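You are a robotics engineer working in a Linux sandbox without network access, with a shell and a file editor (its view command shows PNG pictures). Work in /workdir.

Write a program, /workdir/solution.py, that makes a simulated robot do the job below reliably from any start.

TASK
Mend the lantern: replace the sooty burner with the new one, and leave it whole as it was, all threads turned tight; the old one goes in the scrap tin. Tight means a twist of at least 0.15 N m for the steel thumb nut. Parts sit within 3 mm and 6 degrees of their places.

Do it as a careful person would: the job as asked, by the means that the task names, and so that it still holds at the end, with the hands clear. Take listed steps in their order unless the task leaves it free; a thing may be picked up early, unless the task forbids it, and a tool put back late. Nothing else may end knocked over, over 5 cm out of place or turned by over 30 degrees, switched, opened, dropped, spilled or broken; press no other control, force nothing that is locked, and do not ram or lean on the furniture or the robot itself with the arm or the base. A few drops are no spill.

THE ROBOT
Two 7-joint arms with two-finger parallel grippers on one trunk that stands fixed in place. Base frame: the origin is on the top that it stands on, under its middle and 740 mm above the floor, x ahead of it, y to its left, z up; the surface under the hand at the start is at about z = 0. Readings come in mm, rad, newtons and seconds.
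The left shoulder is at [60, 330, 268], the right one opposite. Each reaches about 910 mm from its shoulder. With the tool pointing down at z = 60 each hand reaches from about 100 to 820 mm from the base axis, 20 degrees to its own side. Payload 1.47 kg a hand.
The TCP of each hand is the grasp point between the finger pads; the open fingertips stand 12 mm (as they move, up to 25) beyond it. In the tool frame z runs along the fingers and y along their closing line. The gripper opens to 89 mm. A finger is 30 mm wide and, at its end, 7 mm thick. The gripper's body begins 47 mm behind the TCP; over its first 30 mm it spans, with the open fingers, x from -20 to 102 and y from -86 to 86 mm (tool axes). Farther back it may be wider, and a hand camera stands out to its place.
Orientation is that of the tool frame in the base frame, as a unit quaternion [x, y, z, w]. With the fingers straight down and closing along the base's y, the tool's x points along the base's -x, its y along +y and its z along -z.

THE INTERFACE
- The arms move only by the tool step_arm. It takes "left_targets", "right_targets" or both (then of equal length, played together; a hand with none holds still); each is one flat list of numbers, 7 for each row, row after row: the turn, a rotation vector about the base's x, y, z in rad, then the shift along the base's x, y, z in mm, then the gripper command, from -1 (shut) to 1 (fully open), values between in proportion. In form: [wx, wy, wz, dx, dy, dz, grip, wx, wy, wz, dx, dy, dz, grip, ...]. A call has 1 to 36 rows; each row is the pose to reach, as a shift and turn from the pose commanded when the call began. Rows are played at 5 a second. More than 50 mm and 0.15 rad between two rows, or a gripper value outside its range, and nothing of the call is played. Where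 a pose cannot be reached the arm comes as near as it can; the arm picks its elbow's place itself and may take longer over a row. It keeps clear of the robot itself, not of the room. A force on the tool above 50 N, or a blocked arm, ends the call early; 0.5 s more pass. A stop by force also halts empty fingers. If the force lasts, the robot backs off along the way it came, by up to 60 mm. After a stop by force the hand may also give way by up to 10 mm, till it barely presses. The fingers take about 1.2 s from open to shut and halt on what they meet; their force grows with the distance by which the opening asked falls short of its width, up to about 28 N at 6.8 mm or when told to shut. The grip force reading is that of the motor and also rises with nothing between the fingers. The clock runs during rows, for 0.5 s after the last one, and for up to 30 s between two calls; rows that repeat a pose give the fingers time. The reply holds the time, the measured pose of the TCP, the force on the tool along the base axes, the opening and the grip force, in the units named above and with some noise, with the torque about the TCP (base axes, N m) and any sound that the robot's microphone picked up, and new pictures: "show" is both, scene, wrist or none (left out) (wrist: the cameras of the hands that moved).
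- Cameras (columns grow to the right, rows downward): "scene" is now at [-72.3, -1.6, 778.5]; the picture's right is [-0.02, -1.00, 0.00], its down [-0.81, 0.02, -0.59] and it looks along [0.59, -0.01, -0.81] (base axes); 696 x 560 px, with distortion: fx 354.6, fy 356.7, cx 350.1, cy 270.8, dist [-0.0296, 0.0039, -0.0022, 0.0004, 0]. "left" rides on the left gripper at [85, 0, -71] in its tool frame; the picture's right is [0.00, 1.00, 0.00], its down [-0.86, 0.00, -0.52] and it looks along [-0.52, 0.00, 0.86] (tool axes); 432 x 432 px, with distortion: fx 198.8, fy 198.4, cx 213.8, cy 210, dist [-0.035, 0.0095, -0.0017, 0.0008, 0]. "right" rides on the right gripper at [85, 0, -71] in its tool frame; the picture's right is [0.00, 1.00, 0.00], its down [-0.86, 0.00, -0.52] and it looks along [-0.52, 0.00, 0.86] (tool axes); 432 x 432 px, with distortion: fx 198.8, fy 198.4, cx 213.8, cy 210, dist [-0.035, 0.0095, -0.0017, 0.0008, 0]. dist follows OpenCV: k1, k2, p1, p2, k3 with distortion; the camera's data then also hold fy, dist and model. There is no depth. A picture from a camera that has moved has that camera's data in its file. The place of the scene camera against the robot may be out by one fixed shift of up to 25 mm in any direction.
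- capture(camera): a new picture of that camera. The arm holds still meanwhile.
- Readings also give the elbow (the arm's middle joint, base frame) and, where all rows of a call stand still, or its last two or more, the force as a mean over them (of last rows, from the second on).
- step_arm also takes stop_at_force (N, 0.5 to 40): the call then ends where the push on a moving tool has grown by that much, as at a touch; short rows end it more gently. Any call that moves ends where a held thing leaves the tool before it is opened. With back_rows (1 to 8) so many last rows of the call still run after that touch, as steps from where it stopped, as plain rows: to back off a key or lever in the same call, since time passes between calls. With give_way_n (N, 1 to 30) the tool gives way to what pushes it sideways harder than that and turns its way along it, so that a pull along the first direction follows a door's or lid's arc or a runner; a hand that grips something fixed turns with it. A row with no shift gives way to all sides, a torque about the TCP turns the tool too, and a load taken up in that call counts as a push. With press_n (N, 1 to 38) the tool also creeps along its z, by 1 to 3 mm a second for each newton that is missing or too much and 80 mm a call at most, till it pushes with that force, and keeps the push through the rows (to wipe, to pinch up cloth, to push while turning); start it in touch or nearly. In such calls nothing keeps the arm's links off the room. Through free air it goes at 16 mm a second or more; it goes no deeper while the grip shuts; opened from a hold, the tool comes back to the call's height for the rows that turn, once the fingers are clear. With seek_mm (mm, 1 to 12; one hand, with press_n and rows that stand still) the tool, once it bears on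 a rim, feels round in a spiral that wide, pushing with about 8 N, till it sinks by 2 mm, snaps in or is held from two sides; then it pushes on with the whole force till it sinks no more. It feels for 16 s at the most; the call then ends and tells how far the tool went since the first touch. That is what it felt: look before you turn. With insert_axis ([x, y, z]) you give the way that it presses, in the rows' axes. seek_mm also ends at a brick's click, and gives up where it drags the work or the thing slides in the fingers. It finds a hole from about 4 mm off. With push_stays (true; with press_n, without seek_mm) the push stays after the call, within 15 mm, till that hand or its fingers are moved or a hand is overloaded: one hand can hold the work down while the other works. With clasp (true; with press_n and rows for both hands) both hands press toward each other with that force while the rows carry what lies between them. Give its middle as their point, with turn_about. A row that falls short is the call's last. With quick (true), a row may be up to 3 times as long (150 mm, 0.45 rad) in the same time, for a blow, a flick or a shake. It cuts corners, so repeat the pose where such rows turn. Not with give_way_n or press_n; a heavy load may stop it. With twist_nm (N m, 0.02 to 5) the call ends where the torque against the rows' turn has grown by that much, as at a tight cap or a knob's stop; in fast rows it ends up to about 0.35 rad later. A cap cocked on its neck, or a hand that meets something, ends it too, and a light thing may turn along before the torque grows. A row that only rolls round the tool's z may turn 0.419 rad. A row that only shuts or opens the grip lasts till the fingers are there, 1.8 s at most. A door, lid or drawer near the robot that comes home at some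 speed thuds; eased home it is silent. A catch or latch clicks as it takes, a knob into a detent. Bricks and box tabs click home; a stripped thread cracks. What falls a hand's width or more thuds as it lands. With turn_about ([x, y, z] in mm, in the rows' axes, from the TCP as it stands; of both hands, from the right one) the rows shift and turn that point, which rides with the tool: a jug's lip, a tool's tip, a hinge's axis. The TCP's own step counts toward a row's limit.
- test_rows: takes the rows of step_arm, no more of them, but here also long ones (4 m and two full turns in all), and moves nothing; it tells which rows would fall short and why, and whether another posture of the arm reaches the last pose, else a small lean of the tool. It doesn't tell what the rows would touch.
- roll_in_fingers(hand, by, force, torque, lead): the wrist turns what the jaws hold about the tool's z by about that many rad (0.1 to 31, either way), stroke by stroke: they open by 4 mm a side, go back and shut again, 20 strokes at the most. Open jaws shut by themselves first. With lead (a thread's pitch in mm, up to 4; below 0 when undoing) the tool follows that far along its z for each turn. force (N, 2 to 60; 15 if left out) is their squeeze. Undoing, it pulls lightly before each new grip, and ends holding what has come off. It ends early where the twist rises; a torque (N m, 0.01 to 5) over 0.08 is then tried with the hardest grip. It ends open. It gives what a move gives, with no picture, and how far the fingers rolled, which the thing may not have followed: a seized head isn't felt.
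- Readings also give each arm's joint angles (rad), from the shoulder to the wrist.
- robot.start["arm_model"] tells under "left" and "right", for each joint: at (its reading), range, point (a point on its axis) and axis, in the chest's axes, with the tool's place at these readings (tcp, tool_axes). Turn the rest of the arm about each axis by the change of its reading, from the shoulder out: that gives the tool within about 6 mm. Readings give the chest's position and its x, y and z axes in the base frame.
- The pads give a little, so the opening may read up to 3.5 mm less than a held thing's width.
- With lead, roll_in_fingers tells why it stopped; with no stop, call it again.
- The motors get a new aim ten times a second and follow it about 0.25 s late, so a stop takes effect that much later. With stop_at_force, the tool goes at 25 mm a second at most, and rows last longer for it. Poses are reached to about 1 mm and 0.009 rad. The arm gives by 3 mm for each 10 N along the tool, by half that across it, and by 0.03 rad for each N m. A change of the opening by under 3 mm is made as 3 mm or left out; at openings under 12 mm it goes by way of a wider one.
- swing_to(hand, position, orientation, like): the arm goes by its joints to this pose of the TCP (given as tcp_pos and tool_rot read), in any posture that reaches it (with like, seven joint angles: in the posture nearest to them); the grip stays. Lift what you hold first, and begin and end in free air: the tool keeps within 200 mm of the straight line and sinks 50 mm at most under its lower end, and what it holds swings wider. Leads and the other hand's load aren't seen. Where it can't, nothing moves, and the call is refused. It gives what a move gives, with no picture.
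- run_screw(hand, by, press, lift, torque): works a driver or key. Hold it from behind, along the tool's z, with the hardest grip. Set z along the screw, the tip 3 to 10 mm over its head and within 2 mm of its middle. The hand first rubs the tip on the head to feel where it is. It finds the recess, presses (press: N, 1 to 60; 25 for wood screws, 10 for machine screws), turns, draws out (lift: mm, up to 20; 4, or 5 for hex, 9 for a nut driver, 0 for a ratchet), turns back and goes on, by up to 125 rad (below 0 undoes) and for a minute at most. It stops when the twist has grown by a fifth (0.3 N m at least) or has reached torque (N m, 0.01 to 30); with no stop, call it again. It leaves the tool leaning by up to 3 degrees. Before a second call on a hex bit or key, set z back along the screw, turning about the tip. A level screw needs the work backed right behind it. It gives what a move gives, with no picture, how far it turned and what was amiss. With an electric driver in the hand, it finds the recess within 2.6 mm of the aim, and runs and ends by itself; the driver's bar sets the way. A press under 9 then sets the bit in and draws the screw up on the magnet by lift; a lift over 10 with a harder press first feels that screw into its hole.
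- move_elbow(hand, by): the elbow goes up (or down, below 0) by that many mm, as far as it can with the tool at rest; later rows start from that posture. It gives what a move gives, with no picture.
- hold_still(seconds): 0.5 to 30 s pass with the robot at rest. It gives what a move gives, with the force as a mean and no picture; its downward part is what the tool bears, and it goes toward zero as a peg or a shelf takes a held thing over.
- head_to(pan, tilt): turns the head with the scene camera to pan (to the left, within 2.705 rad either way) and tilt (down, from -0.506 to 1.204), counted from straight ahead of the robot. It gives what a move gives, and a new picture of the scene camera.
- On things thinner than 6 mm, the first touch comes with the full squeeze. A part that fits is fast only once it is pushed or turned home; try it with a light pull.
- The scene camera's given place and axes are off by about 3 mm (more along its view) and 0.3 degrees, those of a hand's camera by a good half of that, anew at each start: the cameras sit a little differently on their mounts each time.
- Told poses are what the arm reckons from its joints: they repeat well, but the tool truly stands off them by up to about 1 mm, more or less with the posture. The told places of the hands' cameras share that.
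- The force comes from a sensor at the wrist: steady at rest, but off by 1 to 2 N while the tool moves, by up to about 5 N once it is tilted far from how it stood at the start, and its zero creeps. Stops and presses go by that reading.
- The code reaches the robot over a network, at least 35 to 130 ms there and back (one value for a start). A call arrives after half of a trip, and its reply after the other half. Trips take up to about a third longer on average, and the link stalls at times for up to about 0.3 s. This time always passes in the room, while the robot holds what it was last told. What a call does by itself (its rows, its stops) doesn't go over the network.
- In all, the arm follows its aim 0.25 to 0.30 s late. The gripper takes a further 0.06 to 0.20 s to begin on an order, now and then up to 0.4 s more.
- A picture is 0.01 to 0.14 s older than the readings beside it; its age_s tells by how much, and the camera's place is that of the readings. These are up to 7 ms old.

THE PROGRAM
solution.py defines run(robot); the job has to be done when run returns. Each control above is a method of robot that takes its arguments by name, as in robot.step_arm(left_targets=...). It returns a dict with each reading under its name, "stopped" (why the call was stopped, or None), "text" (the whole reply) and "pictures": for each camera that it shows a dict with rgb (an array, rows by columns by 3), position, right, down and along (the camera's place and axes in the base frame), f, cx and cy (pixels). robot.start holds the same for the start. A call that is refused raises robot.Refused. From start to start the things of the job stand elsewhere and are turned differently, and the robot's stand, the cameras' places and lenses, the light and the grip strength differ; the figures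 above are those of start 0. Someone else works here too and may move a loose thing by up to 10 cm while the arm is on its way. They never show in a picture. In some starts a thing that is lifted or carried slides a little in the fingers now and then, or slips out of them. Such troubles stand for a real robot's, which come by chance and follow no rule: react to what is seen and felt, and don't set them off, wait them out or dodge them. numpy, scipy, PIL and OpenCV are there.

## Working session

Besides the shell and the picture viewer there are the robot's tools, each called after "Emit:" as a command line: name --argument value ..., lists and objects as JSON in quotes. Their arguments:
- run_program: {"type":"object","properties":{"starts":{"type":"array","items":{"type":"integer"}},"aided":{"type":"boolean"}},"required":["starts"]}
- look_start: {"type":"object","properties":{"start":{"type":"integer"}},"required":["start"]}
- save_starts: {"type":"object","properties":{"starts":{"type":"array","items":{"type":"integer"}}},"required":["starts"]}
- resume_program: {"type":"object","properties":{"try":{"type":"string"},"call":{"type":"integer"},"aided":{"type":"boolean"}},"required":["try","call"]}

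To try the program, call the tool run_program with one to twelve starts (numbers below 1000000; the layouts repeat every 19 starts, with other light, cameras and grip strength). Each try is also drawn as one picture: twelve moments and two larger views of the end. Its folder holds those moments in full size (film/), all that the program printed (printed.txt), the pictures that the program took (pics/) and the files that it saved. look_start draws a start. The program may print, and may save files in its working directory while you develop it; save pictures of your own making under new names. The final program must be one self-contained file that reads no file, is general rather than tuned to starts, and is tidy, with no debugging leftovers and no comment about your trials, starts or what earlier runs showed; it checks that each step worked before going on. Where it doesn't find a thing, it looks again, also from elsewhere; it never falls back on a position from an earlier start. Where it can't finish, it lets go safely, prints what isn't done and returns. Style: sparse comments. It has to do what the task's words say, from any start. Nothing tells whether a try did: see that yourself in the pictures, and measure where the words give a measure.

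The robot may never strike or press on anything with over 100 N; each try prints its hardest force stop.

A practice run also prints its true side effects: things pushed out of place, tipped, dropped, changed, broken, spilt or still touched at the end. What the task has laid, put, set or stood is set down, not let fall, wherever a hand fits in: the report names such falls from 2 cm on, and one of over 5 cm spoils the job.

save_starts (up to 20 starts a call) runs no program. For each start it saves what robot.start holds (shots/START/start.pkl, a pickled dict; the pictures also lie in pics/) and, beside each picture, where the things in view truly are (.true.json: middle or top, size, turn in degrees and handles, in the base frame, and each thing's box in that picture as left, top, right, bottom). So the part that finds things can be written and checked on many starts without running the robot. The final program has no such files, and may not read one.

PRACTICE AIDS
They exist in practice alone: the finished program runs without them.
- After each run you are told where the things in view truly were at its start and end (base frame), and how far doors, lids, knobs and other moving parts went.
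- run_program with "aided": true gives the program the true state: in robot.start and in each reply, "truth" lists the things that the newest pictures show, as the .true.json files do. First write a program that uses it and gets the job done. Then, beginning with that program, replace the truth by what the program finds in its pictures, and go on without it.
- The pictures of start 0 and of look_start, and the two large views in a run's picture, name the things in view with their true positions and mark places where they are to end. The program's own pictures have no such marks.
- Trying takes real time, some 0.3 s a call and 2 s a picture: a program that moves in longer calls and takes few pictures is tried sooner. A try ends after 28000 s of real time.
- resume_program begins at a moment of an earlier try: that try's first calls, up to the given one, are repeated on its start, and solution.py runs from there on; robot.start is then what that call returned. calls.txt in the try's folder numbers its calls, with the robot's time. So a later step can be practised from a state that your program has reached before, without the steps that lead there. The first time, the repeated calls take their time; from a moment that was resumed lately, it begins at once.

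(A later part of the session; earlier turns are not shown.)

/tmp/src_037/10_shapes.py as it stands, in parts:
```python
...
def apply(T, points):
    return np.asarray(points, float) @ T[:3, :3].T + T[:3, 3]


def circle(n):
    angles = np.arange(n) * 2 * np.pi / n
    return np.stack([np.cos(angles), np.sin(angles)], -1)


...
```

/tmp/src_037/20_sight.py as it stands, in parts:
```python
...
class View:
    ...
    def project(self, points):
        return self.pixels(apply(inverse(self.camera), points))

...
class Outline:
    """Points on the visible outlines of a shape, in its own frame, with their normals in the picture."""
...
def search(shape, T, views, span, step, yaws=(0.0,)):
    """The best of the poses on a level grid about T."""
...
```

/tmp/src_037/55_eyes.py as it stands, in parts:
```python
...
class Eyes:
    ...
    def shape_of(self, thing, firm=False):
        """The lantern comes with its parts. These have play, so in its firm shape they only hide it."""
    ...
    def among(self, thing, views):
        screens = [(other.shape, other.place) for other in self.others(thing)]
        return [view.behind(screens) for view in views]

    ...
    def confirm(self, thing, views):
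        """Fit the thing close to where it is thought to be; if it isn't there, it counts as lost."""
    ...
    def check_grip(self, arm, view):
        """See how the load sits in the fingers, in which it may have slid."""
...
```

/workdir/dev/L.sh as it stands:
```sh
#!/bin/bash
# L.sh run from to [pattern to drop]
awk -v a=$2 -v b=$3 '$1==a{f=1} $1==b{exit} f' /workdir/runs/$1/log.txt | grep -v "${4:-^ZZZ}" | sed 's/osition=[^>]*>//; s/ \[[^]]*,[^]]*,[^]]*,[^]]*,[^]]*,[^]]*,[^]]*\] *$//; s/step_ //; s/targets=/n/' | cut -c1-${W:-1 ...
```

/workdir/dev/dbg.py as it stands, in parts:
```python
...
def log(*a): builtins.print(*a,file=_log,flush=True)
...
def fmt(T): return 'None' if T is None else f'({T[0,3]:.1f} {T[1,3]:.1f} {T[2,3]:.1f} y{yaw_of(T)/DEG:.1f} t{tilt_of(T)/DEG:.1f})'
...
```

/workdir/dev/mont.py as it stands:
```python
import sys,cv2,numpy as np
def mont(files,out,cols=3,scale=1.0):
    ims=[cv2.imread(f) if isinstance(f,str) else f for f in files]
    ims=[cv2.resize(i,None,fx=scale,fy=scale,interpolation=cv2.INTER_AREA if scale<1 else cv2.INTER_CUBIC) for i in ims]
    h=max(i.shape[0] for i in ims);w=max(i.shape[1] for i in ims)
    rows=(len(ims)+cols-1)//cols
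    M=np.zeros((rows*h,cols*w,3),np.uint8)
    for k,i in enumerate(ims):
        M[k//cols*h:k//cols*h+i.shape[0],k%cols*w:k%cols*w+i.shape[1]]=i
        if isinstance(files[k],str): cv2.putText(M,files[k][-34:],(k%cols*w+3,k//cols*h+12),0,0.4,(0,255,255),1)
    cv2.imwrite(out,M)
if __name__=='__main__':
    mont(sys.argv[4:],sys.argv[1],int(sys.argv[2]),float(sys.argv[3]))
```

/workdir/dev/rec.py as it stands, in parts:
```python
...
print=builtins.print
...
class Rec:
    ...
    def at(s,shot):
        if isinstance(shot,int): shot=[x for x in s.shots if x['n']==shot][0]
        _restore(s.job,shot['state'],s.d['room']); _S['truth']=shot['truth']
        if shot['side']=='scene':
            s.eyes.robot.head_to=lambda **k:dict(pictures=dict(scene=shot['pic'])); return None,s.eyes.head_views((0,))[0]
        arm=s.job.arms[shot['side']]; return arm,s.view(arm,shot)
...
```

```bash
cd /workdir; grep -n "STEP\|PRINT" runs/037_start410/log.txt | cut -c1-150; W=200 bash dev/L.sh 037_start410 350 412
```

```text
1:STEP find the lantern, the new burner and the scrap tin call 0 t 0 cpu 1
35:STEP bring the lantern within easy reach call 29 t 54.9 cpu 10
56:STEP take off the first thumb nut call 47 t 87.5 cpu 17
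162:STEP take off the second thumb nut call 143 t 268.0 cpu 22
254:STEP take off the hood call 227 t 434.9 cpu 26
284:STEP take off the globe call 252 t 475.1 cpu 33
310:STEP put the sooty burner in the scrap tin call 273 t 504.8 cpu 35
339:STEP fit the new burner call 296 t 542.0 cpu 37
383:STEP fit the globe call 330 t 595.0 cpu 44
416:STEP fit the hood call 355 t 625.6 cpu 45
579:PRINT While trying to fit the hood: the hood does not go into its seat
761:PRINT While trying to fit the hood: the hood does not go into its seat
936:PRINT While trying to fit the hood: the hood does not go into its seat
1115:PRINT While trying to fit the hood: the hood does not go into its seat
1181:STEP fit the first thumb nut call 922 t 1307.0 cpu 90
1275:STEP fit the second thumb nut call 1007 t 1477.1 cpu 95
1367:STEP stand the lantern where it stood call 1090 t 1645.9 cpu 98
1388:STEP move the hands clear call 1108 t 1671.5 cpu 99
1394:PRINT The lantern is mended.
350 619.7 r n1 -> [308.5, 91.2, 165.6] y59.3 F [-0.5, -0.1, -1.4] T 0.01 w 49.6  
351 622.0 r n9 t_force=3 -> [308.6, 91.4, 155.9] y59.3 F [-0.4, -0.2, 0.0] T 0.01 w 49.6  stopped in row 9 (right hand): the force on the tool changed by as much as was asked; the 
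352 623.0 r n1 -> [308.6, 91.4, 155.8] y59.3 F [-0.2, 0.0, -0.3] T 0.01 w 64.3  
353 624.2 r n3 -> [308.5, 91.0, 176.0] y59.3 F [-0.7, -0.1, -0.5] T 0.01 w 64.3  
354 625.6 r n4 -> [308.6, 91.4, 212.3] y59.3 F [-0.3, -0.1, 0.0] T 0.01 w 64.3  
355 capture {'camera': 'right'}
  CONFIRM lantern  (308.3 90.5 0.0 y59.2 t0.0) q0.82[-0.2, 0.1, 0.0] 
  CONFIRM globe seated (308.2 91.4 50.0 y59.2 t0.0) q0.58[0.4, 0.1, 0.0] 
STEP fit the hood call 355 t 625.6 cpu 45
356 627.7 swing l like=[-0.21, -0.53, 0.23, 1.94, 0.19, 1.69, -0.28]  [371.7, 267.3, 428.7] y-17.0 F [0.3, 0.5, 0.2] T -0.01 w 89.0
357 629.4 swing l like=[0.52, -0.11, 0.0, 1.7, 0.0, 1.55, 0.0]  [440.7, 109.8, 390.4] y-30.1 F [0.3, 0.3, 0.2] T 0.0 w 89.0
358 632.1 swing r like=[1.01, 0.32, 0.19, 1.68, -0.06, 1.15, 0.02]  [277.0, 186.7, 211.6] y68.7 F [-0.1, 0.0, -0.1] T 0.01 w 64.3
359 633.3 swing r like=[1.17, 0.71, 0.0, 1.34, 0.0, 1.09, 0.13]  [309.6, 265.4, 119.8] y59.9 F [-0.1, -0.1, -0.1] T 0.01 w 64.3
360 634.1 r n1 -> [309.6, 265.4, 119.7] y59.9 F [-0.1, -0.3, -0.3] T 0.01 w 64.3  
361 635.8 r n1 -> [309.6, 265.4, 119.8] y59.9 F [-0.3, -0.4, -0.2] T 0.02 w 19.5  
362 capture {'camera': 'right'}
  CONFIRM hood  (310.0 265.5 0.0 y59.8 t0.0) q0.89[0.1, 0.0, 0.0] 
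363 636.7 r n1 -> [309.6, 265.4, 119.8] y59.9 F [-0.2, -0.1, -0.4] T 0.01 w 19.5  
364 639.3 r n10 t_force=4 -> [309.8, 265.4, 71.2] y59.9 F [-0.4, 0.3, -0.1] T 0.02 w 19.5  
365 640.7 r n1 -> [310.2, 265.5, 72.3] y59.8 F [-0.5, -0.6, 1.8] T 0.02 w 3.8  
366 643.5 r n11 t_force=4 -> [310.2, 265.4, 92.6] y59.8 F [-0.5, -0.2, -1.1] T 0.01 w 3.8  
367 644.5 r n2 -> [310.2, 265.2, 92.2] y59.8 F [-0.6, -0.3, -1.2] T 0.01 w 3.8  
368 645.6 r n3 -> [310.3, 265.6, 107.8] y59.8 F [-0.3, -0.4, -1.1] T 0.01 w 3.8  
369 648.6 swing r like=[1.17, 0.29, 0.0, 1.56, -0.0, 1.29, 0.13]  [277.1, 185.8, 267.7] y59.8 F [-0.6, -0.5, -1.2] T 0.01 w 3.8
370 650.5 swing r like=[1.04, 0.04, 0.0, 1.88, 0.0, 1.22, 0.0]  [308.6, 90.9, 268.0] y59.3 F [-0.6, -0.4, -1.3] T 0.02 w 3.8
371 652.1 r n1 -> [308.9, 90.7, 267.8] y59.3 F [-0.6, -0.2, -1.5] T 0.01 w 3.8  
372 capture {'camera': 'right'}
  GRIP hood (308.6 91.1 195.5 y59.1 t0.2) q0.76[0.1, -0.2, 0.0] q0.76[0.1, -0.2, 0.0] 
  CONFIRM lantern  (308.1 90.7 0.0 y61.0 t0.0) q0.87[1.3, 0.2, 0.0] 
373 653.1 r n1 -> [308.2, 91.2, 268.4] y61.1 F [-0.2, -0.1, -1.1] T 0.01 w 3.8  
374 655.1 r n7 t_force=4 -> [308.6, 91.2, 237.3] y61.0 F [-0.6, -0.2, -0.8] T 0.01 w 3.8  
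375 capture {'camera': 'right'}
  GRIP hood (307.7 91.1 165.0 y60.8 t0.0) q0.77[-0.6, -0.4, -0.0] q0.77[-0.1, -0.4, -0.8] 
  CONFIRM lantern  (307.9 90.5 0.0 y60.9 t0.0) q0.89[-0.2, -0.2, 0.0] 
376 656.0 r n1 -> [308.4, 90.9, 236.0] y61.0 F [-0.6, -0.2, -1.0] T 0.01 w 3.8  
377 657.9 r n23 t_force=3 -> [308.7, 91.1, 233.2] y61.0 F [-0.5, -0.7, 0.5] T 0.01 w 3.8  stopped in row 6 (right hand): the force on the tool changed by as much as was asked; the 
378 659.2 r n20 t_force=3 -> [308.6, 90.9, 233.2] y61.0 F [-0.8, -0.6, 0.6] T 0.01 w 3.8  stopped in row 4 (right hand): the force on the tool changed by as much as was asked; the 
379 660.4 r n3 -> [308.2, 91.0, 236.6] y61.0 F [-0.3, -0.3, -1.4] T 0.01 w 3.8  
380 capture {'camera': 'right'}
  GRIP hood (307.9 91.1 164.3 y60.7 t0.0) q0.78[0.5, 0.5, 0.0] q0.79[0.2, 0.5, 0.2] 
  CONFIRM lantern  (308.3 90.5 0.0 y61.1 t0.0) q0.87[0.4, -0.0, 0.0] 
381 661.5 r n1 -> [308.7, 89.2, 236.1] y61.3 F [-0.3, -0.3, -1.1] T 0.01 w 3.8  
382 663.0 r n23 t_force=3 -> [309.0, 89.6, 233.0] y61.3 F [0.0, -0.1, -0.2] T 0.02 w 3.8  stopped in row 5 (right hand): the force on the tool changed by as much as was asked; the 
383 664.5 r n20 t_force=3 -> [309.0, 89.6, 233.0] y61.3 F [0.1, -0.1, 0.3] T 0.02 w 3.8  stopped in row 4 (right hand): the force on the tool changed by as much as was asked; the 
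384 665.7 r n3 -> [308.6, 89.3, 236.4] y61.3 F [-0.5, -0.2, -1.2] T 0.01 w 3.8  
385 capture {'camera': 'right'}
  GRIP hood (307.8 89.3 164.1 y61.2 t0.1) q0.76[-0.2, -0.3, -0.0] q0.78[0.1, -0.3, -0.6] 
  CONFIRM lantern  (307.9 90.5 0.0 y61.0 t0.0) q0.88[-0.4, 0.0, 0.0] 
386 666.6 r n1 -> [309.6, 90.7, 236.5] y61.3 F [-0.5, -0.3, -1.1] T 0.01 w 3.8  
387 668.5 r n23 t_force=3 -> [309.6, 90.7, 233.2] y61.3 F [-0.5, -0.3, -0.2] T 0.02 w 3.8  stopped in row 6 (right hand): the force on the tool changed by as much as was asked; the 
388 669.7 r n20 t_force=3 -> [309.5, 90.7, 233.3] y61.4 F [-0.4, -0.2, 0.0] T 0.01 w 3.8  stopped in row 3 (right hand): the force on the tool changed by as much as was asked; the 
389 670.9 r n3 -> [309.3, 90.5, 236.6] y61.4 F [-0.4, -0.2, -1.3] T 0.01 w 3.8  
390 capture {'camera': 'right'}
  GRIP hood (308.9 90.8 164.3 y61.2 t0.2) q0.80[0.0, -0.1, -0.0] q0.83[0.1, -0.1, 0.1] 
  CONFIRM lantern  (308.1 90.6 0.0 y60.9 t0.0) q0.87[0.2, 0.1, 0.0] 
391 672.0 r n2 -> [308.0, 90.4, 236.3] y60.9 F [-0.5, -0.2, -1.1] T 0.01 w 3.8  
392 673.9 r n23 t_force=3 -> [307.7, 91.0, 233.4] y60.9 F [-0.4, -0.5, 0.1] T 0.01 w 3.8  stopped in row 6 (right hand): the force on the tool changed by as much as was asked; the 
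393 675.2 r n21 t_force=3 -> [307.3, 90.5, 233.1] y60.9 F [-0.6, -0.4, 0.1] T 0.01 w 3.8  stopped in row 4 (right hand): the force on the tool changed by as much as was asked; the 
394 676.4 r n3 -> [307.4, 90.4, 236.6] y60.9 F [-0.1, -0.4, -1.0] T 0.01 w 3.8  
395 capture {'camera': 'right'}
  GRIP hood (306.8 90.4 164.3 y60.6 t0.2) q0.77[-0.2, 0.2, -0.0] q0.79[0.0, 0.2, -0.1] 
  CONFIRM lantern  (308.2 90.8 0.0 y61.1 t0.0) q0.88[0.1, 0.2, 0.0] 
396 677.5 r n2 -> [308.7, 92.4, 236.3] y61.4 F [-0.3, -0.1, -0.9] T 0.01 w 3.8  
397 679.3 r n23 t_force=3 -> [309.1, 92.9, 233.5] y61.3 F [-0.5, 0.1, 0.0] T 0.01 w 3.8  stopped in row 6 (right hand): the force on the tool changed by as much as was asked; the 
398 680.6 r n21 t_force=3 -> [309.3, 93.2, 233.2] y61.4 F [-0.5, 0.1, -0.3] T 0.02 w 3.8  stopped in row 4 (right hand): the force on the tool changed by as much as was asked; the 
399 681.8 r n3 -> [309.2, 92.8, 236.6] y61.4 F [-0.4, 0.0, -1.2] T 0.01 w 3.8  
400 capture {'camera': 'right'}
  GRIP hood (308.5 92.6 164.3 y61.2 t0.2) q0.79[0.2, -0.1, 0.0] q0.81[0.1, -0.1, -0.1] 
  CONFIRM lantern  (308.1 90.6 0.0 y61.2 t0.0) q0.89[-0.1, -0.2, 0.0] 
401 683.2 r n3 -> [308.1, 88.4, 236.7] y61.4 F [-0.2, -0.3, -1.1] T 0.01 w 3.8  
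402 685.0 r n23 t_force=3 -> [307.9, 88.3, 233.3] y61.4 F [-0.7, -0.2, 0.1] T 0.02 w 3.8  stopped in row 7 (right hand): the force on the tool changed by as much as was asked; the 
403 686.3 r n21 t_force=3 -> [308.0, 88.4, 233.3] y61.4 F [-0.4, 0.1, 0.0] T 0.02 w 3.8  stopped in row 4 (right hand): the force on the tool changed by as much as was asked; the 
404 687.5 r n3 -> [307.8, 87.9, 236.6] y61.4 F [-0.2, -0.1, -0.8] T 0.01 w 3.8  
405 capture {'camera': 'right'}
  GRIP hood (307.1 87.8 164.3 y61.1 t0.0) q0.77[-0.1, 0.0, -0.0] q0.80[-0.0, 0.0, 0.0] 
  CONFIRM lantern  (308.1 90.5 0.0 y61.4 t0.0) q0.87[-0.0, -0.1, 0.0] 
406 688.8 r n2 -> [310.3, 89.2, 236.3] y61.4 F [-0.8, -0.2, -1.3] T 0.01 w 3.8  
407 690.6 r n23 t_force=3 -> [310.4, 89.6, 233.1] y61.4 F [-0.4, -0.2, -0.1] T 0.01 w 3.8  stopped in row 6 (right hand): the force on the tool changed by as much as was asked; the 
408 691.9 r n20 t_force=3 -> [310.1, 89.7, 233.0] y61.8 F [-0.5, 0.1, 0.2] T 0.01 w 3.8  stopped in row 4 (right hand): the force on the tool changed by as much as was asked; the 
409 693.1 r n3 -> [310.0, 89.3, 236.5] y61.8 F [-0.4, -0.2, -1.1] T 0.01 w 3.8  
410 capture {'camera': 'right'}
  GRIP hood (309.4 89.4 164.2 y61.7 t0.2) q0.77[0.4, -0.0, 0.0] q0.76[0.1, -0.0, 0.1] 
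  CONFIRM lantern  (308.0 90.8 0.0 y61.3 t0.0) q0.87[-0.1, 0.3, 0.0] 
411 694.3 r n2 -> [307.2, 91.6, 236.9] y61.4 F [-0.8, -0.1, -1.4] T 0.01 w 3.8  
```

```bash
cd /workdir && awk '/^[0-9]+ /{n=$1} /CONFIRM lantern|GRIP hood|CONFIRM hood/{print n, $0}' runs/037_start410/log.txt | cut -c1-100 | awk '$1<376 || ($1>465 && $1<520) || ($1>600 && $1<650) || $1>865' | head -120; W=170 bash dev/L.sh 037_start410 228 246
```

```text
33   CONFIRM lantern  (193.9 -76.8 0.0 y58.4 t0.0) q0.90[-0.2, 0.9, 0.0] 
47   CONFIRM lantern  (308.2 90.7 0.0 y58.5 t0.0) q0.89[-1.1, -0.5, 0.0] 
59   CONFIRM lantern  (308.6 90.8 -0.0 y58.0 t0.0) q0.89[0.4, 0.1, -0.0] 
63   CONFIRM lantern  (308.3 90.4 -0.0 y58.9 t0.0) q0.84[-0.4, -0.3, 0.0] 
118   CONFIRM lantern  (309.2 90.1 -0.0 y59.2 t0.0) q0.92[0.9, -0.3, -0.0] 
147   CONFIRM lantern  (308.8 90.3 -0.0 y59.3 t0.0) q0.95[-0.4, 0.2, -0.0] 
202   CONFIRM lantern  (309.1 90.0 -0.0 y59.8 t0.0) q0.88[-1.2, -0.3, -0.0] 
236   CONFIRM lantern  (308.4 90.4 0.0 y59.5 t0.0) q0.92[-0.8, 0.4, 0.0] 
236   CONFIRM hood seated (308.9 90.6 144.0 y59.5 t0.0) q0.82[0.5, 0.2, -0.0] 
246   GRIP hood (309.7 266.3 34.1 y59.9 t0.9) q0.88[1.4, -0.6, 0.0] q0.87[0.2, -0.7, 1.9] 
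252   CONFIRM hood  (310.0 265.5 0.0 y59.7 t0.0) q0.91[-0.1, -0.4, 0.0] 
257   CONFIRM lantern  (308.4 90.2 0.0 y59.2 t0.0) q0.78[0.0, -0.2, -0.0] 
279   CONFIRM lantern  (308.6 90.5 0.0 y59.3 t0.0) q0.85[0.2, 0.3, 0.0] 
315   CONFIRM lantern  (308.5 90.6 0.0 y59.8 t0.0) q0.88[-0.1, 0.1, 0.0] 
319   CONFIRM lantern  (308.4 89.9 0.0 y58.9 t0.0) q0.79[-0.0, -0.7, 0.0] 
324   CONFIRM lantern  (308.5 90.1 0.0 y58.7 t0.0) q0.78[0.1, 0.2, 0.0] 
330   CONFIRM lantern  (308.3 90.9 0.0 y59.4 t0.0) q0.85[-0.2, 0.8, -0.0] 
345   CONFIRM lantern  (308.7 90.9 0.0 y59.2 t0.0) q0.82[0.4, -0.0, -0.0] 
349   CONFIRM lantern  (308.5 90.4 0.0 y59.2 t0.0) q0.83[-0.2, -0.5, 0.0] 
355   CONFIRM lantern  (308.3 90.5 0.0 y59.2 t0.0) q0.82[-0.2, 0.1, 0.0] 
362   CONFIRM hood  (310.0 265.5 0.0 y59.8 t0.0) q0.89[0.1, 0.0, 0.0] 
372   GRIP hood (308.6 91.1 195.5 y59.1 t0.2) q0.76[0.1, -0.2, 0.0] q0.76[0.1, -0.2, 0.0] 
372   CONFIRM lantern  (308.1 90.7 0.0 y61.0 t0.0) q0.87[1.3, 0.2, 0.0] 
375   GRIP hood (307.7 91.1 165.0 y60.8 t0.0) q0.77[-0.6, -0.4, -0.0] q0.77[-0.1, -0.4, -0.8] 
375   CONFIRM lantern  (307.9 90.5 0.0 y60.9 t0.0) q0.89[-0.2, -0.2, 0.0] 
470   GRIP hood (305.2 87.9 164.1 y61.4 t0.3) q0.77[-0.3, -0.1, -0.0] q0.77[0.0, -0.1, -0.4] 
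470   CONFIRM lantern  (308.0 90.3 0.0 y61.8 t0.0) q0.88[-0.1, 1.1, 0.0] 
485   GRIP hood (310.1 266.0 35.6 y60.9 t0.1) q0.86[0.5, -0.0, -0.0] q0.86[0.2, -0.1, -0.2] 
491   CONFIRM hood  (309.9 265.6 0.0 y60.8 t0.0) q0.88[-0.2, -0.4, 0.0] 
498   CONFIRM hood  (310.0 265.7 0.0 y60.8 t0.0) q0.88[0.1, 0.1, 0.0] 
508   GRIP hood (306.7 90.6 195.8 y61.8 t0.2) q0.77[-0.1, -0.3, -0.0] q0.77[0.1, -0.3, -0.4] 
508   CONFIRM lantern  (307.9 90.6 0.0 y61.4 t0.0) q0.85[-0.1, 0.4, 0.0] 
511   GRIP hood (307.0 90.5 164.5 y61.3 t0.2) q0.81[-0.7, -0.3, -0.0] q0.78[-0.0, -0.3, -1.0] 
511   CONFIRM lantern  (308.0 90.6 0.0 y60.9 t0.0) q0.89[0.0, -0.0, 0.0] 
516   GRIP hood (307.9 91.4 164.0 y60.7 t0.3) q0.79[0.2, 0.4, -0.0] q0.78[0.2, 0.4, -0.3] 
516   CONFIRM lantern  (308.3 90.6 0.0 y60.7 t0.0) q0.88[0.3, -0.0, 0.0] 
601   GRIP hood (309.3 86.7 163.8 y61.1 t0.2) q0.79[0.2, -0.2, -0.0] q0.78[0.1, -0.2, -0.3] 
601   CONFIRM lantern  (308.2 90.7 0.0 y61.2 t0.0) q0.85[-0.1, 0.3, -0.0] 
606   GRIP hood (309.2 90.6 164.4 y61.5 t0.2) q0.78[-0.1, 0.3, -0.0] q0.80[0.2, 0.3, -0.3] 
606   CONFIRM lantern  (308.3 90.4 0.0 y61.1 t0.0) q0.88[0.1, 1.2, 0.0] 
618   GRIP hood (344.9 -118.8 35.8 y61.0 t0.2) q0.84[0.3, -0.2, -0.0] q0.84[0.3, -0.2, -0.5] 
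624   CONFIRM hood  (344.9 -118.6 0.0 y61.1 t0.0) q0.87[-0.3, 0.5, 0.0] 
627   CONFIRM hood  (344.7 -118.5 0.0 y61.0 t0.0) q0.86[-0.2, 0.1, -0.0] 
637   GRIP hood (307.9 90.3 196.1 y61.0 t0.2) q0.81[-0.3, -0.8, -0.0] q0.80[0.1, -0.8, 0.1] 
637   CONFIRM lantern  (308.2 90.8 0.0 y60.8 t0.0) q0.85[-0.2, 0.4, -0.0] 
640   GRIP hood (307.6 91.7 165.6 y60.8 t0.2) q0.76[0.3, -0.0, 0.0] q0.79[0.2, -0.1, 0.5] 
640   CONFIRM lantern  (308.3 90.7 0.0 y60.8 t0.0) q0.88[0.1, 1.4, 0.0] 
645   GRIP hood (307.6 91.2 164.3 y60.8 t0.2) q0.78[-0.0, -0.1, -0.0] q0.81[0.1, -0.2, 0.0] 
645   CONFIRM lantern  (308.4 90.9 0.0 y60.7 t0.0) q0.88[0.1, 0.2, 0.0] 
868   GRIP hood (308.7 93.5 164.4 y61.3 t0.1) q0.81[0.3, 0.1, 0.0] q0.81[0.2, 0.1, -0.1] 
868   CONFIRM lantern  (308.2 90.6 0.0 y61.2 t0.0) q0.89[0.0, 0.3, 0.0] 
878   GRIP hood (344.4 -119.9 34.9 y61.2 t0.3) q0.85[-0.5, -0.2, -0.0] q0.87[0.1, -0.3, -1.3] 
884   CONFIRM hood  (345.0 -118.7 -0.0 y61.2 t0.0) q0.86[0.1, 0.6, -0.0] 
887   CONFIRM hood  (345.0 -118.6 -0.0 y61.2 t0.0) q0.86[0.0, 0.1, -0.0] 
897   GRIP hood (307.5 90.2 195.5 y61.2 t0.0) q0.78[-0.4, -0.6, -0.0] q0.78[0.0, -0.6, -0.2] 
897   CONFIRM lantern  (308.2 90.6 0.0 y60.5 t0.0) q0.85[0.0, -0.1, -0.0] 
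900   GRIP hood (308.1 91.1 165.2 y60.6 t0.0) q0.77[-0.0, 0.1, -0.0] q0.78[0.1, 0.1, -0.1] 
900   CONFIRM lantern  (308.4 90.5 0.0 y60.7 t0.0) q0.88[0.2, -0.1, -0.0] 
905   GRIP hood (307.9 91.3 164.5 y60.9 t0.2) q0.78[-0.0, 0.0, -0.0] q0.77[0.1, 0.0, -0.2] 
905   CONFIRM lantern  (308.2 90.5 0.0 y60.9 t0.0) q0.88[-0.2, -0.0, 0.0] 
910   GRIP hood (306.6 90.0 164.9 y61.0 t0.6) q0.78[0.2, -0.3, -0.0] q0.80[0.1, -0.3, 0.3] 
910   CONFIRM lantern  (308.2 90.6 0.0 y60.9 t0.0) q0.86[-0.0, 0.1, 0.0] 
915   GRIP hood (308.6 88.8 164.0 y61.0 t0.3) q0.77[-0.0, 0.2, -0.0] q0.77[0.0, 0.2, -0.1] 
915   CONFIRM lantern  (308.3 90.6 0.0 y61.2 t0.0) q0.88[0.1, -0.0, 0.0] 
922   CONFIRM lantern  (308.5 90.8 0.0 y59.9 t0.0) q0.91[0.2, 0.3, -0.0] 
922   CONFIRM hood seated (308.2 89.9 144.0 y61.1 t0.0) q0.82[0.1, -0.1, 0.0] 
937   CONFIRM lantern  (308.0 90.8 0.0 y60.2 t0.0) q0.91[-0.5, -0.0, 0.0] 
940   CONFIRM lantern  (308.2 90.4 0.0 y60.4 t0.0) q0.93[0.2, 1.1, -0.0] 
1007   CONFIRM lantern  (304.8 94.5 0.0 y55.1 t0.0) q0.88[1.1, 1.1, -0.0] 
1020   CONFIRM lantern  (305.0 94.4 0.0 y54.3 t0.0) q0.90[0.3, -0.1, 0.0] 
1023   CONFIRM lantern  (305.0 94.3 0.0 y54.4 t0.0) q0.92[-0.0, -0.1, 0.0] 
1090   CONFIRM lantern  (305.9 93.5 0.0 y53.5 t0.0) q0.92[-0.5, -0.8, -0.0] 
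1094   CONFIRM lantern  (305.6 93.9 0.0 y53.7 t0.0) q0.89[-0.4, 0.4, -0.0] 
1108   CONFIRM lantern  (193.6 -75.9 -0.0 y58.9 t0.0) q0.90[-0.2, -0.5, -0.0] 
228 438.2 swing l like=[-0.26, -0.82, 0.46, 1.82, 0.37, 2.06, -0.57]  [218.2, 150.2, 480.2] y-46.7 F [0.3, 0.6, -0.1] T -0.01 w 89.0
229 439.8 swing l like=[0.44, -0.58, 0.3, 1.78, 0.25, 1.89, -0.38]  [199.0, 82.4, 485.3] y-65.9 F [0.1, 0.5, 0.0] T 0.0 w 89.0
230 441.3 swing l like=[1.14, -0.35, 0.15, 1.74, 0.12, 1.72, -0.19]  [123.4, -23.9, 453.4] y-85.2 F [0.5, 0.6, 0.2] T 0.0 w 89.0
231 443.0 swing l like=[1.83, -0.11, 0.0, 1.7, 0.0, 1.55, 0.0]  [-54.4, -95.1, 390.3] y-105.0 F [0.4, 0.9, -0.3] T -0.01 w 89.0
232 445.9 swing r like=[0.75, 0.39, 0.04, 1.66, -0.03, 0.89, -1.01]  [503.9, 109.2, 202.1] y104.2 F [-0.4, -0.2, -0.9] T 0.01 w 32.3
233 447.8 swing r like=[1.04, 0.04, 0.0, 1.88, 0.0, 1.22, -0.01]  [308.2, 89.8, 268.8] y59.7 F [-0.3, -0.1, -0.9] T 0.02 w 32.3
234 448.6 r n1 -> [308.6, 89.9, 268.7] y59.7 F [-0.2, 0.0, -0.7] T 0.02 w 32.3  
235 449.8 r n1 -> [308.7, 89.9, 268.6] y59.7 F [-0.4, -0.1, -0.8] T 0.02 w 20.5  
236 capture {'camera': 'right'}
  CONFIRM lantern  (308.4 90.4 0.0 y59.5 t0.0) q0.92[-0.8, 0.4, 0.0] 
  CONFIRM hood seated (308.9 90.6 144.0 y59.5 t0.0) q0.82[0.5, 0.2, -0.0] 
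237 450.9 r n1 -> [309.2, 90.8, 268.3] y59.7 F [-0.4, -0.1, -0.7] T 0.01 w 20.5  
238 453.7 r n11 t_force=4 -> [309.1, 90.9, 216.1] y59.7 F [-0.3, -0.1, -0.2] T 0.02 w 20.5  
239 455.3 r n1 -> [309.2, 90.9, 216.1] y59.7 F [-0.2, -0.1, -0.3] T 0.02 w 3.8  
240 458.1 r n11 t_force=4 -> [308.9, 91.0, 236.8] y59.7 F [-0.5, 0.1, -1.5] T 0.02 w 3.8  
241 459.1 r n2 -> [308.6, 90.7, 242.2] y59.7 F [-0.5, -0.1, -1.5] T 0.01 w 3.8  
242 460.3 r n3 -> [308.9, 91.0, 268.0] y59.7 F [0.0, -0.2, -1.6] T 0.01 w 3.8  
243 463.9 swing r like=[1.04, 0.29, 0.12, 1.56, -0.04, 1.29, -0.0]  [294.4, 178.7, 268.1] y66.5 F [-0.2, -0.1, -1.3] T 0.01 w 3.8
244 465.9 swing r like=[1.17, 0.72, 0.0, 1.36, 0.0, 1.06, 0.13]  [310.1, 265.3, 108.1] y59.8 F [-0.5, -0.5, -1.4] T 0.02 w 3.8
245 466.7 r n1 -> [310.1, 265.2, 108.1] y59.8 F [-0.3, -0.3, -1.2] T 0.02 w 3.8  
```

```bash
cd /workdir && cat > dev/z1.py <<'E'
import re,glob,numpy as np
for f in sorted(glob.glob('/workdir/runs/03[2-9]_*/log.txt')):
    step='';pre=[];held=[];post=[];grip=False;n={};errs=[];epre=[]
    for l in open(f):
        if l.startswith('STEP'): step=l[5:].split(' call')[0]
        if 'capture' in l: grip=False
        if 'GRIP' in l: grip=True; n[step]=n.get(step,0)+1
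        m=re.search(r'CONFIRM lantern .*? y([-\d.]+)',l)
        if m:
            y=float(m[1]); e=re.search(r'err\(.* y([-\d.]+)\)',l)
            if step in('fit the new burner','fit the globe'): pre.append(y)
            if step=='fit the hood': (held if grip else post).append(y)
            if step=='fit the first thumb nut' and len(post)<3: post.append(y)
    if pre and held:
        b=np.median(pre); w=lambda v:((np.array(v)-b+180)%360-180).round(1).tolist()
        print(f.split('/')[-2],'tries',[n.get('fit the '+k,0)-1 for k in('new burner','globe','hood','first thumb nut','second thumb nut')],'pre',w(pre)[-5:],'held',w(held)[:4],'post',w(post))
E
python dev/z1.py
cat > dev/z2.py <<'E'
exec(open('/workdir/dev/rec.py').read())
R=Rec('037_start410'); ims=[]
for n in (355,372,375,922):
    arm,v=R.at(n); T=R.T; E=R.eyes
    if arm.load: E.check_grip(arm,v)
    E.confirm(T.lantern,[v]); print(fmt(T.lantern.place))
    o=Outline(E.shape_of(T.lantern,True),T.lantern.place,E.among(T.lantern,[v])[0])
    im=cv2.resize(v.rgb.astype(np.uint8),None,fx=3,fy=3,interpolation=cv2.INTER_CUBIC)
    for p in v.project(apply(T.lantern.place,o.points)): cv2.circle(im,tuple(((p+.5)*3-.5).round().astype(int)),1,(255,0,0),-1)
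    ims.append(im[380:1130,270:1020])
cv2.imwrite('/workdir/dev/a.png',np.vstack([np.hstack(ims[:2]),np.hstack(ims[2:])])[...,::-1])
E
python dev/z2.py
```

```text
032_start243 tries [1, 1, 1, 1, 1] pre [-0.3, 0.1, -0.1, 0.1, 0.1] held [-0.2, -0.1] post [0.1, 0.2, 0.2]
032_start244 tries [1, 1, 1, 1, 3] pre [-0.1, 0.2, -0.1, -0.1, 0.0] held [0.2, 0.1] post [0.0, -0.1, -0.1]
032_start248 tries [2, 1, 1, 2, 2] pre [0.0, 0.0, 0.6, 0.1, 0.0] held [0.0, 0.0] post [0.0, 0.2, 0.2]
032_start250 tries [1, 1, 1, 1, 1] pre [0.2, 0.0, -0.5, 0.1, 0.0] held [0.5, 0.3] post [0.1, 0.2, 0.1]
032_start251 tries [1, 1, 1, 3, 3] pre [0.6, -0.1, 0.1, 0.1, -0.1] held [0.4, 0.2] post [-0.1, 0.4, 0.4]
032_start253 tries [1, 1, 1, 1, 1] pre [-1.1, 0.1, -0.1, 0.1, -0.1] held [0.2, 0.4] post [-0.2, -0.1, 0.2]
032_start254 tries [1, 1, 1, 19, 1] pre [0.2, 0.1, 0.0, -0.3, -0.2] held [0.0, -0.3] post [0.0, -0.1, -0.1]
032_start258 tries [1, 1, 1, 2, 2] pre [-1.3, 0.3, -0.2, 0.0, 0.0] held [0.6, 0.6] post [0.1, 0.3, 0.2]
032_start264 tries [1, 1, 1, 2, 1] pre [0.2, 0.0, -0.5, 0.0, 0.0] held [-0.4, -0.2] post [0.0, -0.1, 0.0]
033_start239 tries [1, 1, 1, -1, -1] pre [0.2, 0.2, 0.1, -0.1, -0.2] held [0.8, 0.4] post [0.1]
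034_start191 tries [1, 1, 1, -1, -1] pre [0.4, -0.0, -0.5, 0.2, -0.0] held [0.1, -0.0] post [-0.0]
034_start194 tries [2, 1, 1, -1, -1] pre [-0.3, 0.0, -0.5, 0.1, 0.2] held [0.8, 1.3] post [0.3]
034_start200 tries [1, 1, 1, -1, -1] pre [1.8, -0.0, -0.0, 0.1, 0.1] held [-0.3, 0.2] post [-0.0]
034_start230 tries [2, 1, 1, -1, -1] pre [-0.6, 0.0, 0.1, 0.0, -0.2] held [-1.1, -0.6] post [-0.3]
034_start231 tries [1, 1, 1, -1, -1] pre [-0.2, -0.1, 0.4, 0.1, 0.1] held [0.1, 0.6] post [0.1]
034_start235 tries [1, 1, 4, -1, -1] pre [-0.1, -0.2, 0.4, 0.1, 0.1] held [-1.0, -0.7, -0.9, -0.8] post [-0.2, 0.0, -0.3]
034_start243 tries [2, 1, 1, -1, -1] pre [-0.2, 0.1, 0.2, -0.1, -0.1] held [0.2, 0.2] post [0.4]
034_start244 tries [1, 1, 1, -1, -1] pre [-1.1, 0.1, 0.0, -0.1, 0.1] held [0.1, 0.4] post [0.2]
035_start380 tries [1, 1, 1, 1, 1] pre [0.7, -0.1, 0.0, 0.1, 0.0] held [-0.7, -0.4] post [-0.2, 0.0, -0.1]
035_start381 tries [1, 1, 1, 1, 1] pre [-0.7, 0.1, -0.4, 0.3, 0.1] held [0.2, 0.2] post [0.3, 0.4, 0.2]
035_start382 tries [1, 1, 1, 1, 1] pre [-0.9, -0.0, 0.2, 0.1, -0.1] held [-0.0, -0.0] post [-0.1, -0.0, -0.0]
035_start383 tries [1, 1, 1, 1, 4] pre [-0.9, 0.1, 0.2, 0.1, -0.1] held [0.4, 0.8] post [0.1, 0.1, 0.6]
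035_start384 tries [1, 1, 1, 1, 1] pre [0.4, -0.1, 0.2, 0.1, -0.1] held [0.2, 0.4] post [0.4, 0.4, 0.6]
035_start385 tries [1, 1, 1, 1, 1] pre [-0.4, 0.1, 0.1, -0.1, -0.4] held [0.6, 0.2] post [0.1, 0.1, 0.2]
035_start386 tries [1, 1, 1, 1, 1] pre [1.0, 0.2, -0.6, -0.2, -0.2] held [-0.3, -0.1] post [-0.2, -0.1, 0.1]
035_start387 tries [1, 1, 1, 1, 1] pre [1.6, -0.1, 0.0, -0.1, -0.2] held [0.0, 0.0] post [0.0, 0.1, 0.0]
035_start388 tries [2, 1, 1, 1, 1] pre [0.1, -0.1, -0.8, -0.1, 0.2] held [0.2, 0.2] post [0.2, 0.1, 0.2]
035_start389 tries [1, 1, 1, 1, 1] pre [0.3, -0.1, -0.1, 0.1, 0.1] held [0.4, 0.2] post [0.2, 0.4, 0.6]
035_start390 tries [1, 1, 1, 2, 1] pre [1.2, 0.2, -0.2, 0.1, -0.1] held [0.2, 0.3] post [0.3, 0.3, 0.4]
035_start391 tries [2, 1, 1, 1, 2] pre [0.3, 0.3, -0.2, -0.2, -0.2] held [0.3, 0.8] post [0.2, 0.3, 0.2]
036_start200 tries [-1, 2, 1, 3, 2] pre [-0.4, 0.1, 0.0] held [0.0, 0.4] post [0.2, 0.2, -0.1]
036_start202 tries [-1, 1, 1, 2, 1] pre [-0.1, 0.0, 0.1] held [-0.3, 0.1] post [0.0, 0.0, -0.1]
036_start228 tries [-1, 2, 1, 2, 1] pre [-0.2, 0.1, 0.0] held [-0.6, -0.5] post [-0.2, -0.2, 0.1]
036_start230 tries [-1, 1, 1, 3, 4] pre [0.1, 0.0, -0.1] held [-0.4, -0.5] post [-0.1, 0.1, 0.2]
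036_start231 tries [-1, 2, 1, 2, 1] pre [-0.1, 0.3, 0.1, -0.1] held [0.8, 0.8] post [0.1, 0.3, 1.1]
036_start235 tries [-1, 3, 2, 1, 1] pre [0.0, -0.1, 0.0] held [-0.6, -0.4, -0.2] post [-1.0, -1.0, -1.1]
036_start236 tries [-1, 1, 1, 1, 1] pre [-0.1, 0.0, 0.0] held [-0.1, 0.0] post [0.1, -0.1, -0.2]
036_start242 tries [-1, 2, 1, 3, 1] pre [0.2, -0.1, 0.0] held [0.1, 0.9] post [0.4, 0.3, 0.4]
036_start246 tries [-1, 3, 2, 5, 1] pre [0.1, 0.0, 0.0] held [-0.3, -0.2] post [-0.1, 0.1, -0.5]
037_start392 tries [1, 1, 1, 1, 1] pre [0.0, 0.0, 0.6, 0.4, 0.4] held [0.5, 0.7] post [0.4, 0.5, 1.5]
037_start393 tries [2, 1, 2, 2, 2] pre [-0.9, 0.1, -0.4, 0.0, -0.2] held [0.0, 0.2, 0.2] post [0.0, -0.1, -0.1]
037_start394 tries [1, 1, 1, 1, 1] pre [-0.7, 0.1, -0.7, 0.0, 0.0] held [-0.1, -0.3] post [0.0, 0.0, 0.3]
037_start395 tries [1, 1, 1, 1, 2] pre [-0.1, 0.0, 0.1, -0.1, 0.1] held [0.1, 0.0] post [-0.2, -0.4, 0.7]
037_start396 tries [1, 1, 1, 1, 1] pre [-0.7, -0.1, 0.4, 0.1, 0.1] held [0.0, 0.2] post [0.1, -0.1, 0.2]
037_start397 tries [1, 1, 1, 1, 3] pre [-0.9, -0.1, 0.2, -0.4, 0.0] held [0.5, 0.1] post [0.2, 0.0, 0.2]
037_start398 tries [1, 1, 1, 1, 1] pre [0.4, -0.1, -0.4, -0.1, 0.2] held [0.1, 0.1] post [0.2, 0.3, 0.6]
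037_start401 tries [1, 1, 1, 5, 1] pre [-0.6, -0.0, 0.2, 0.1, -0.0] held [-0.3, -0.3] post [-0.0, -0.0, 0.2]
037_start403 tries [1, 1, 1, 1, 1] pre [0.2, -0.1, 0.2, -0.1, -0.1] held [0.2, 0.6] post [-0.1, 0.2, 0.4]
037_start406 tries [3, 1, 1, 1, 1] pre [-1.0, 0.0, 0.1, 0.0, 0.0] held [0.0, 0.0] post [0.2, 0.1, 0.0]
037_start407 tries [2, 1, 1, 1, 1] pre [0.1, -0.1, 0.1, -0.3, -0.1] held [0.0, 0.0] post [-0.1, -0.1, 0.0]
037_start410 tries [2, 1, 92, 1, 1] pre [-0.5, 0.2, 0.0, 0.0, 0.0] held [1.8, 1.7, 1.9, 1.8] post [0.7, 1.0, 1.2]
(308.3 90.5 0.0 y59.2 t0.0)
(308.1 90.7 0.0 y61.0 t0.0)
(307.9 90.5 0.0 y60.9 t0.0)
(308.5 90.8 0.0 y59.9 t0.0)
```

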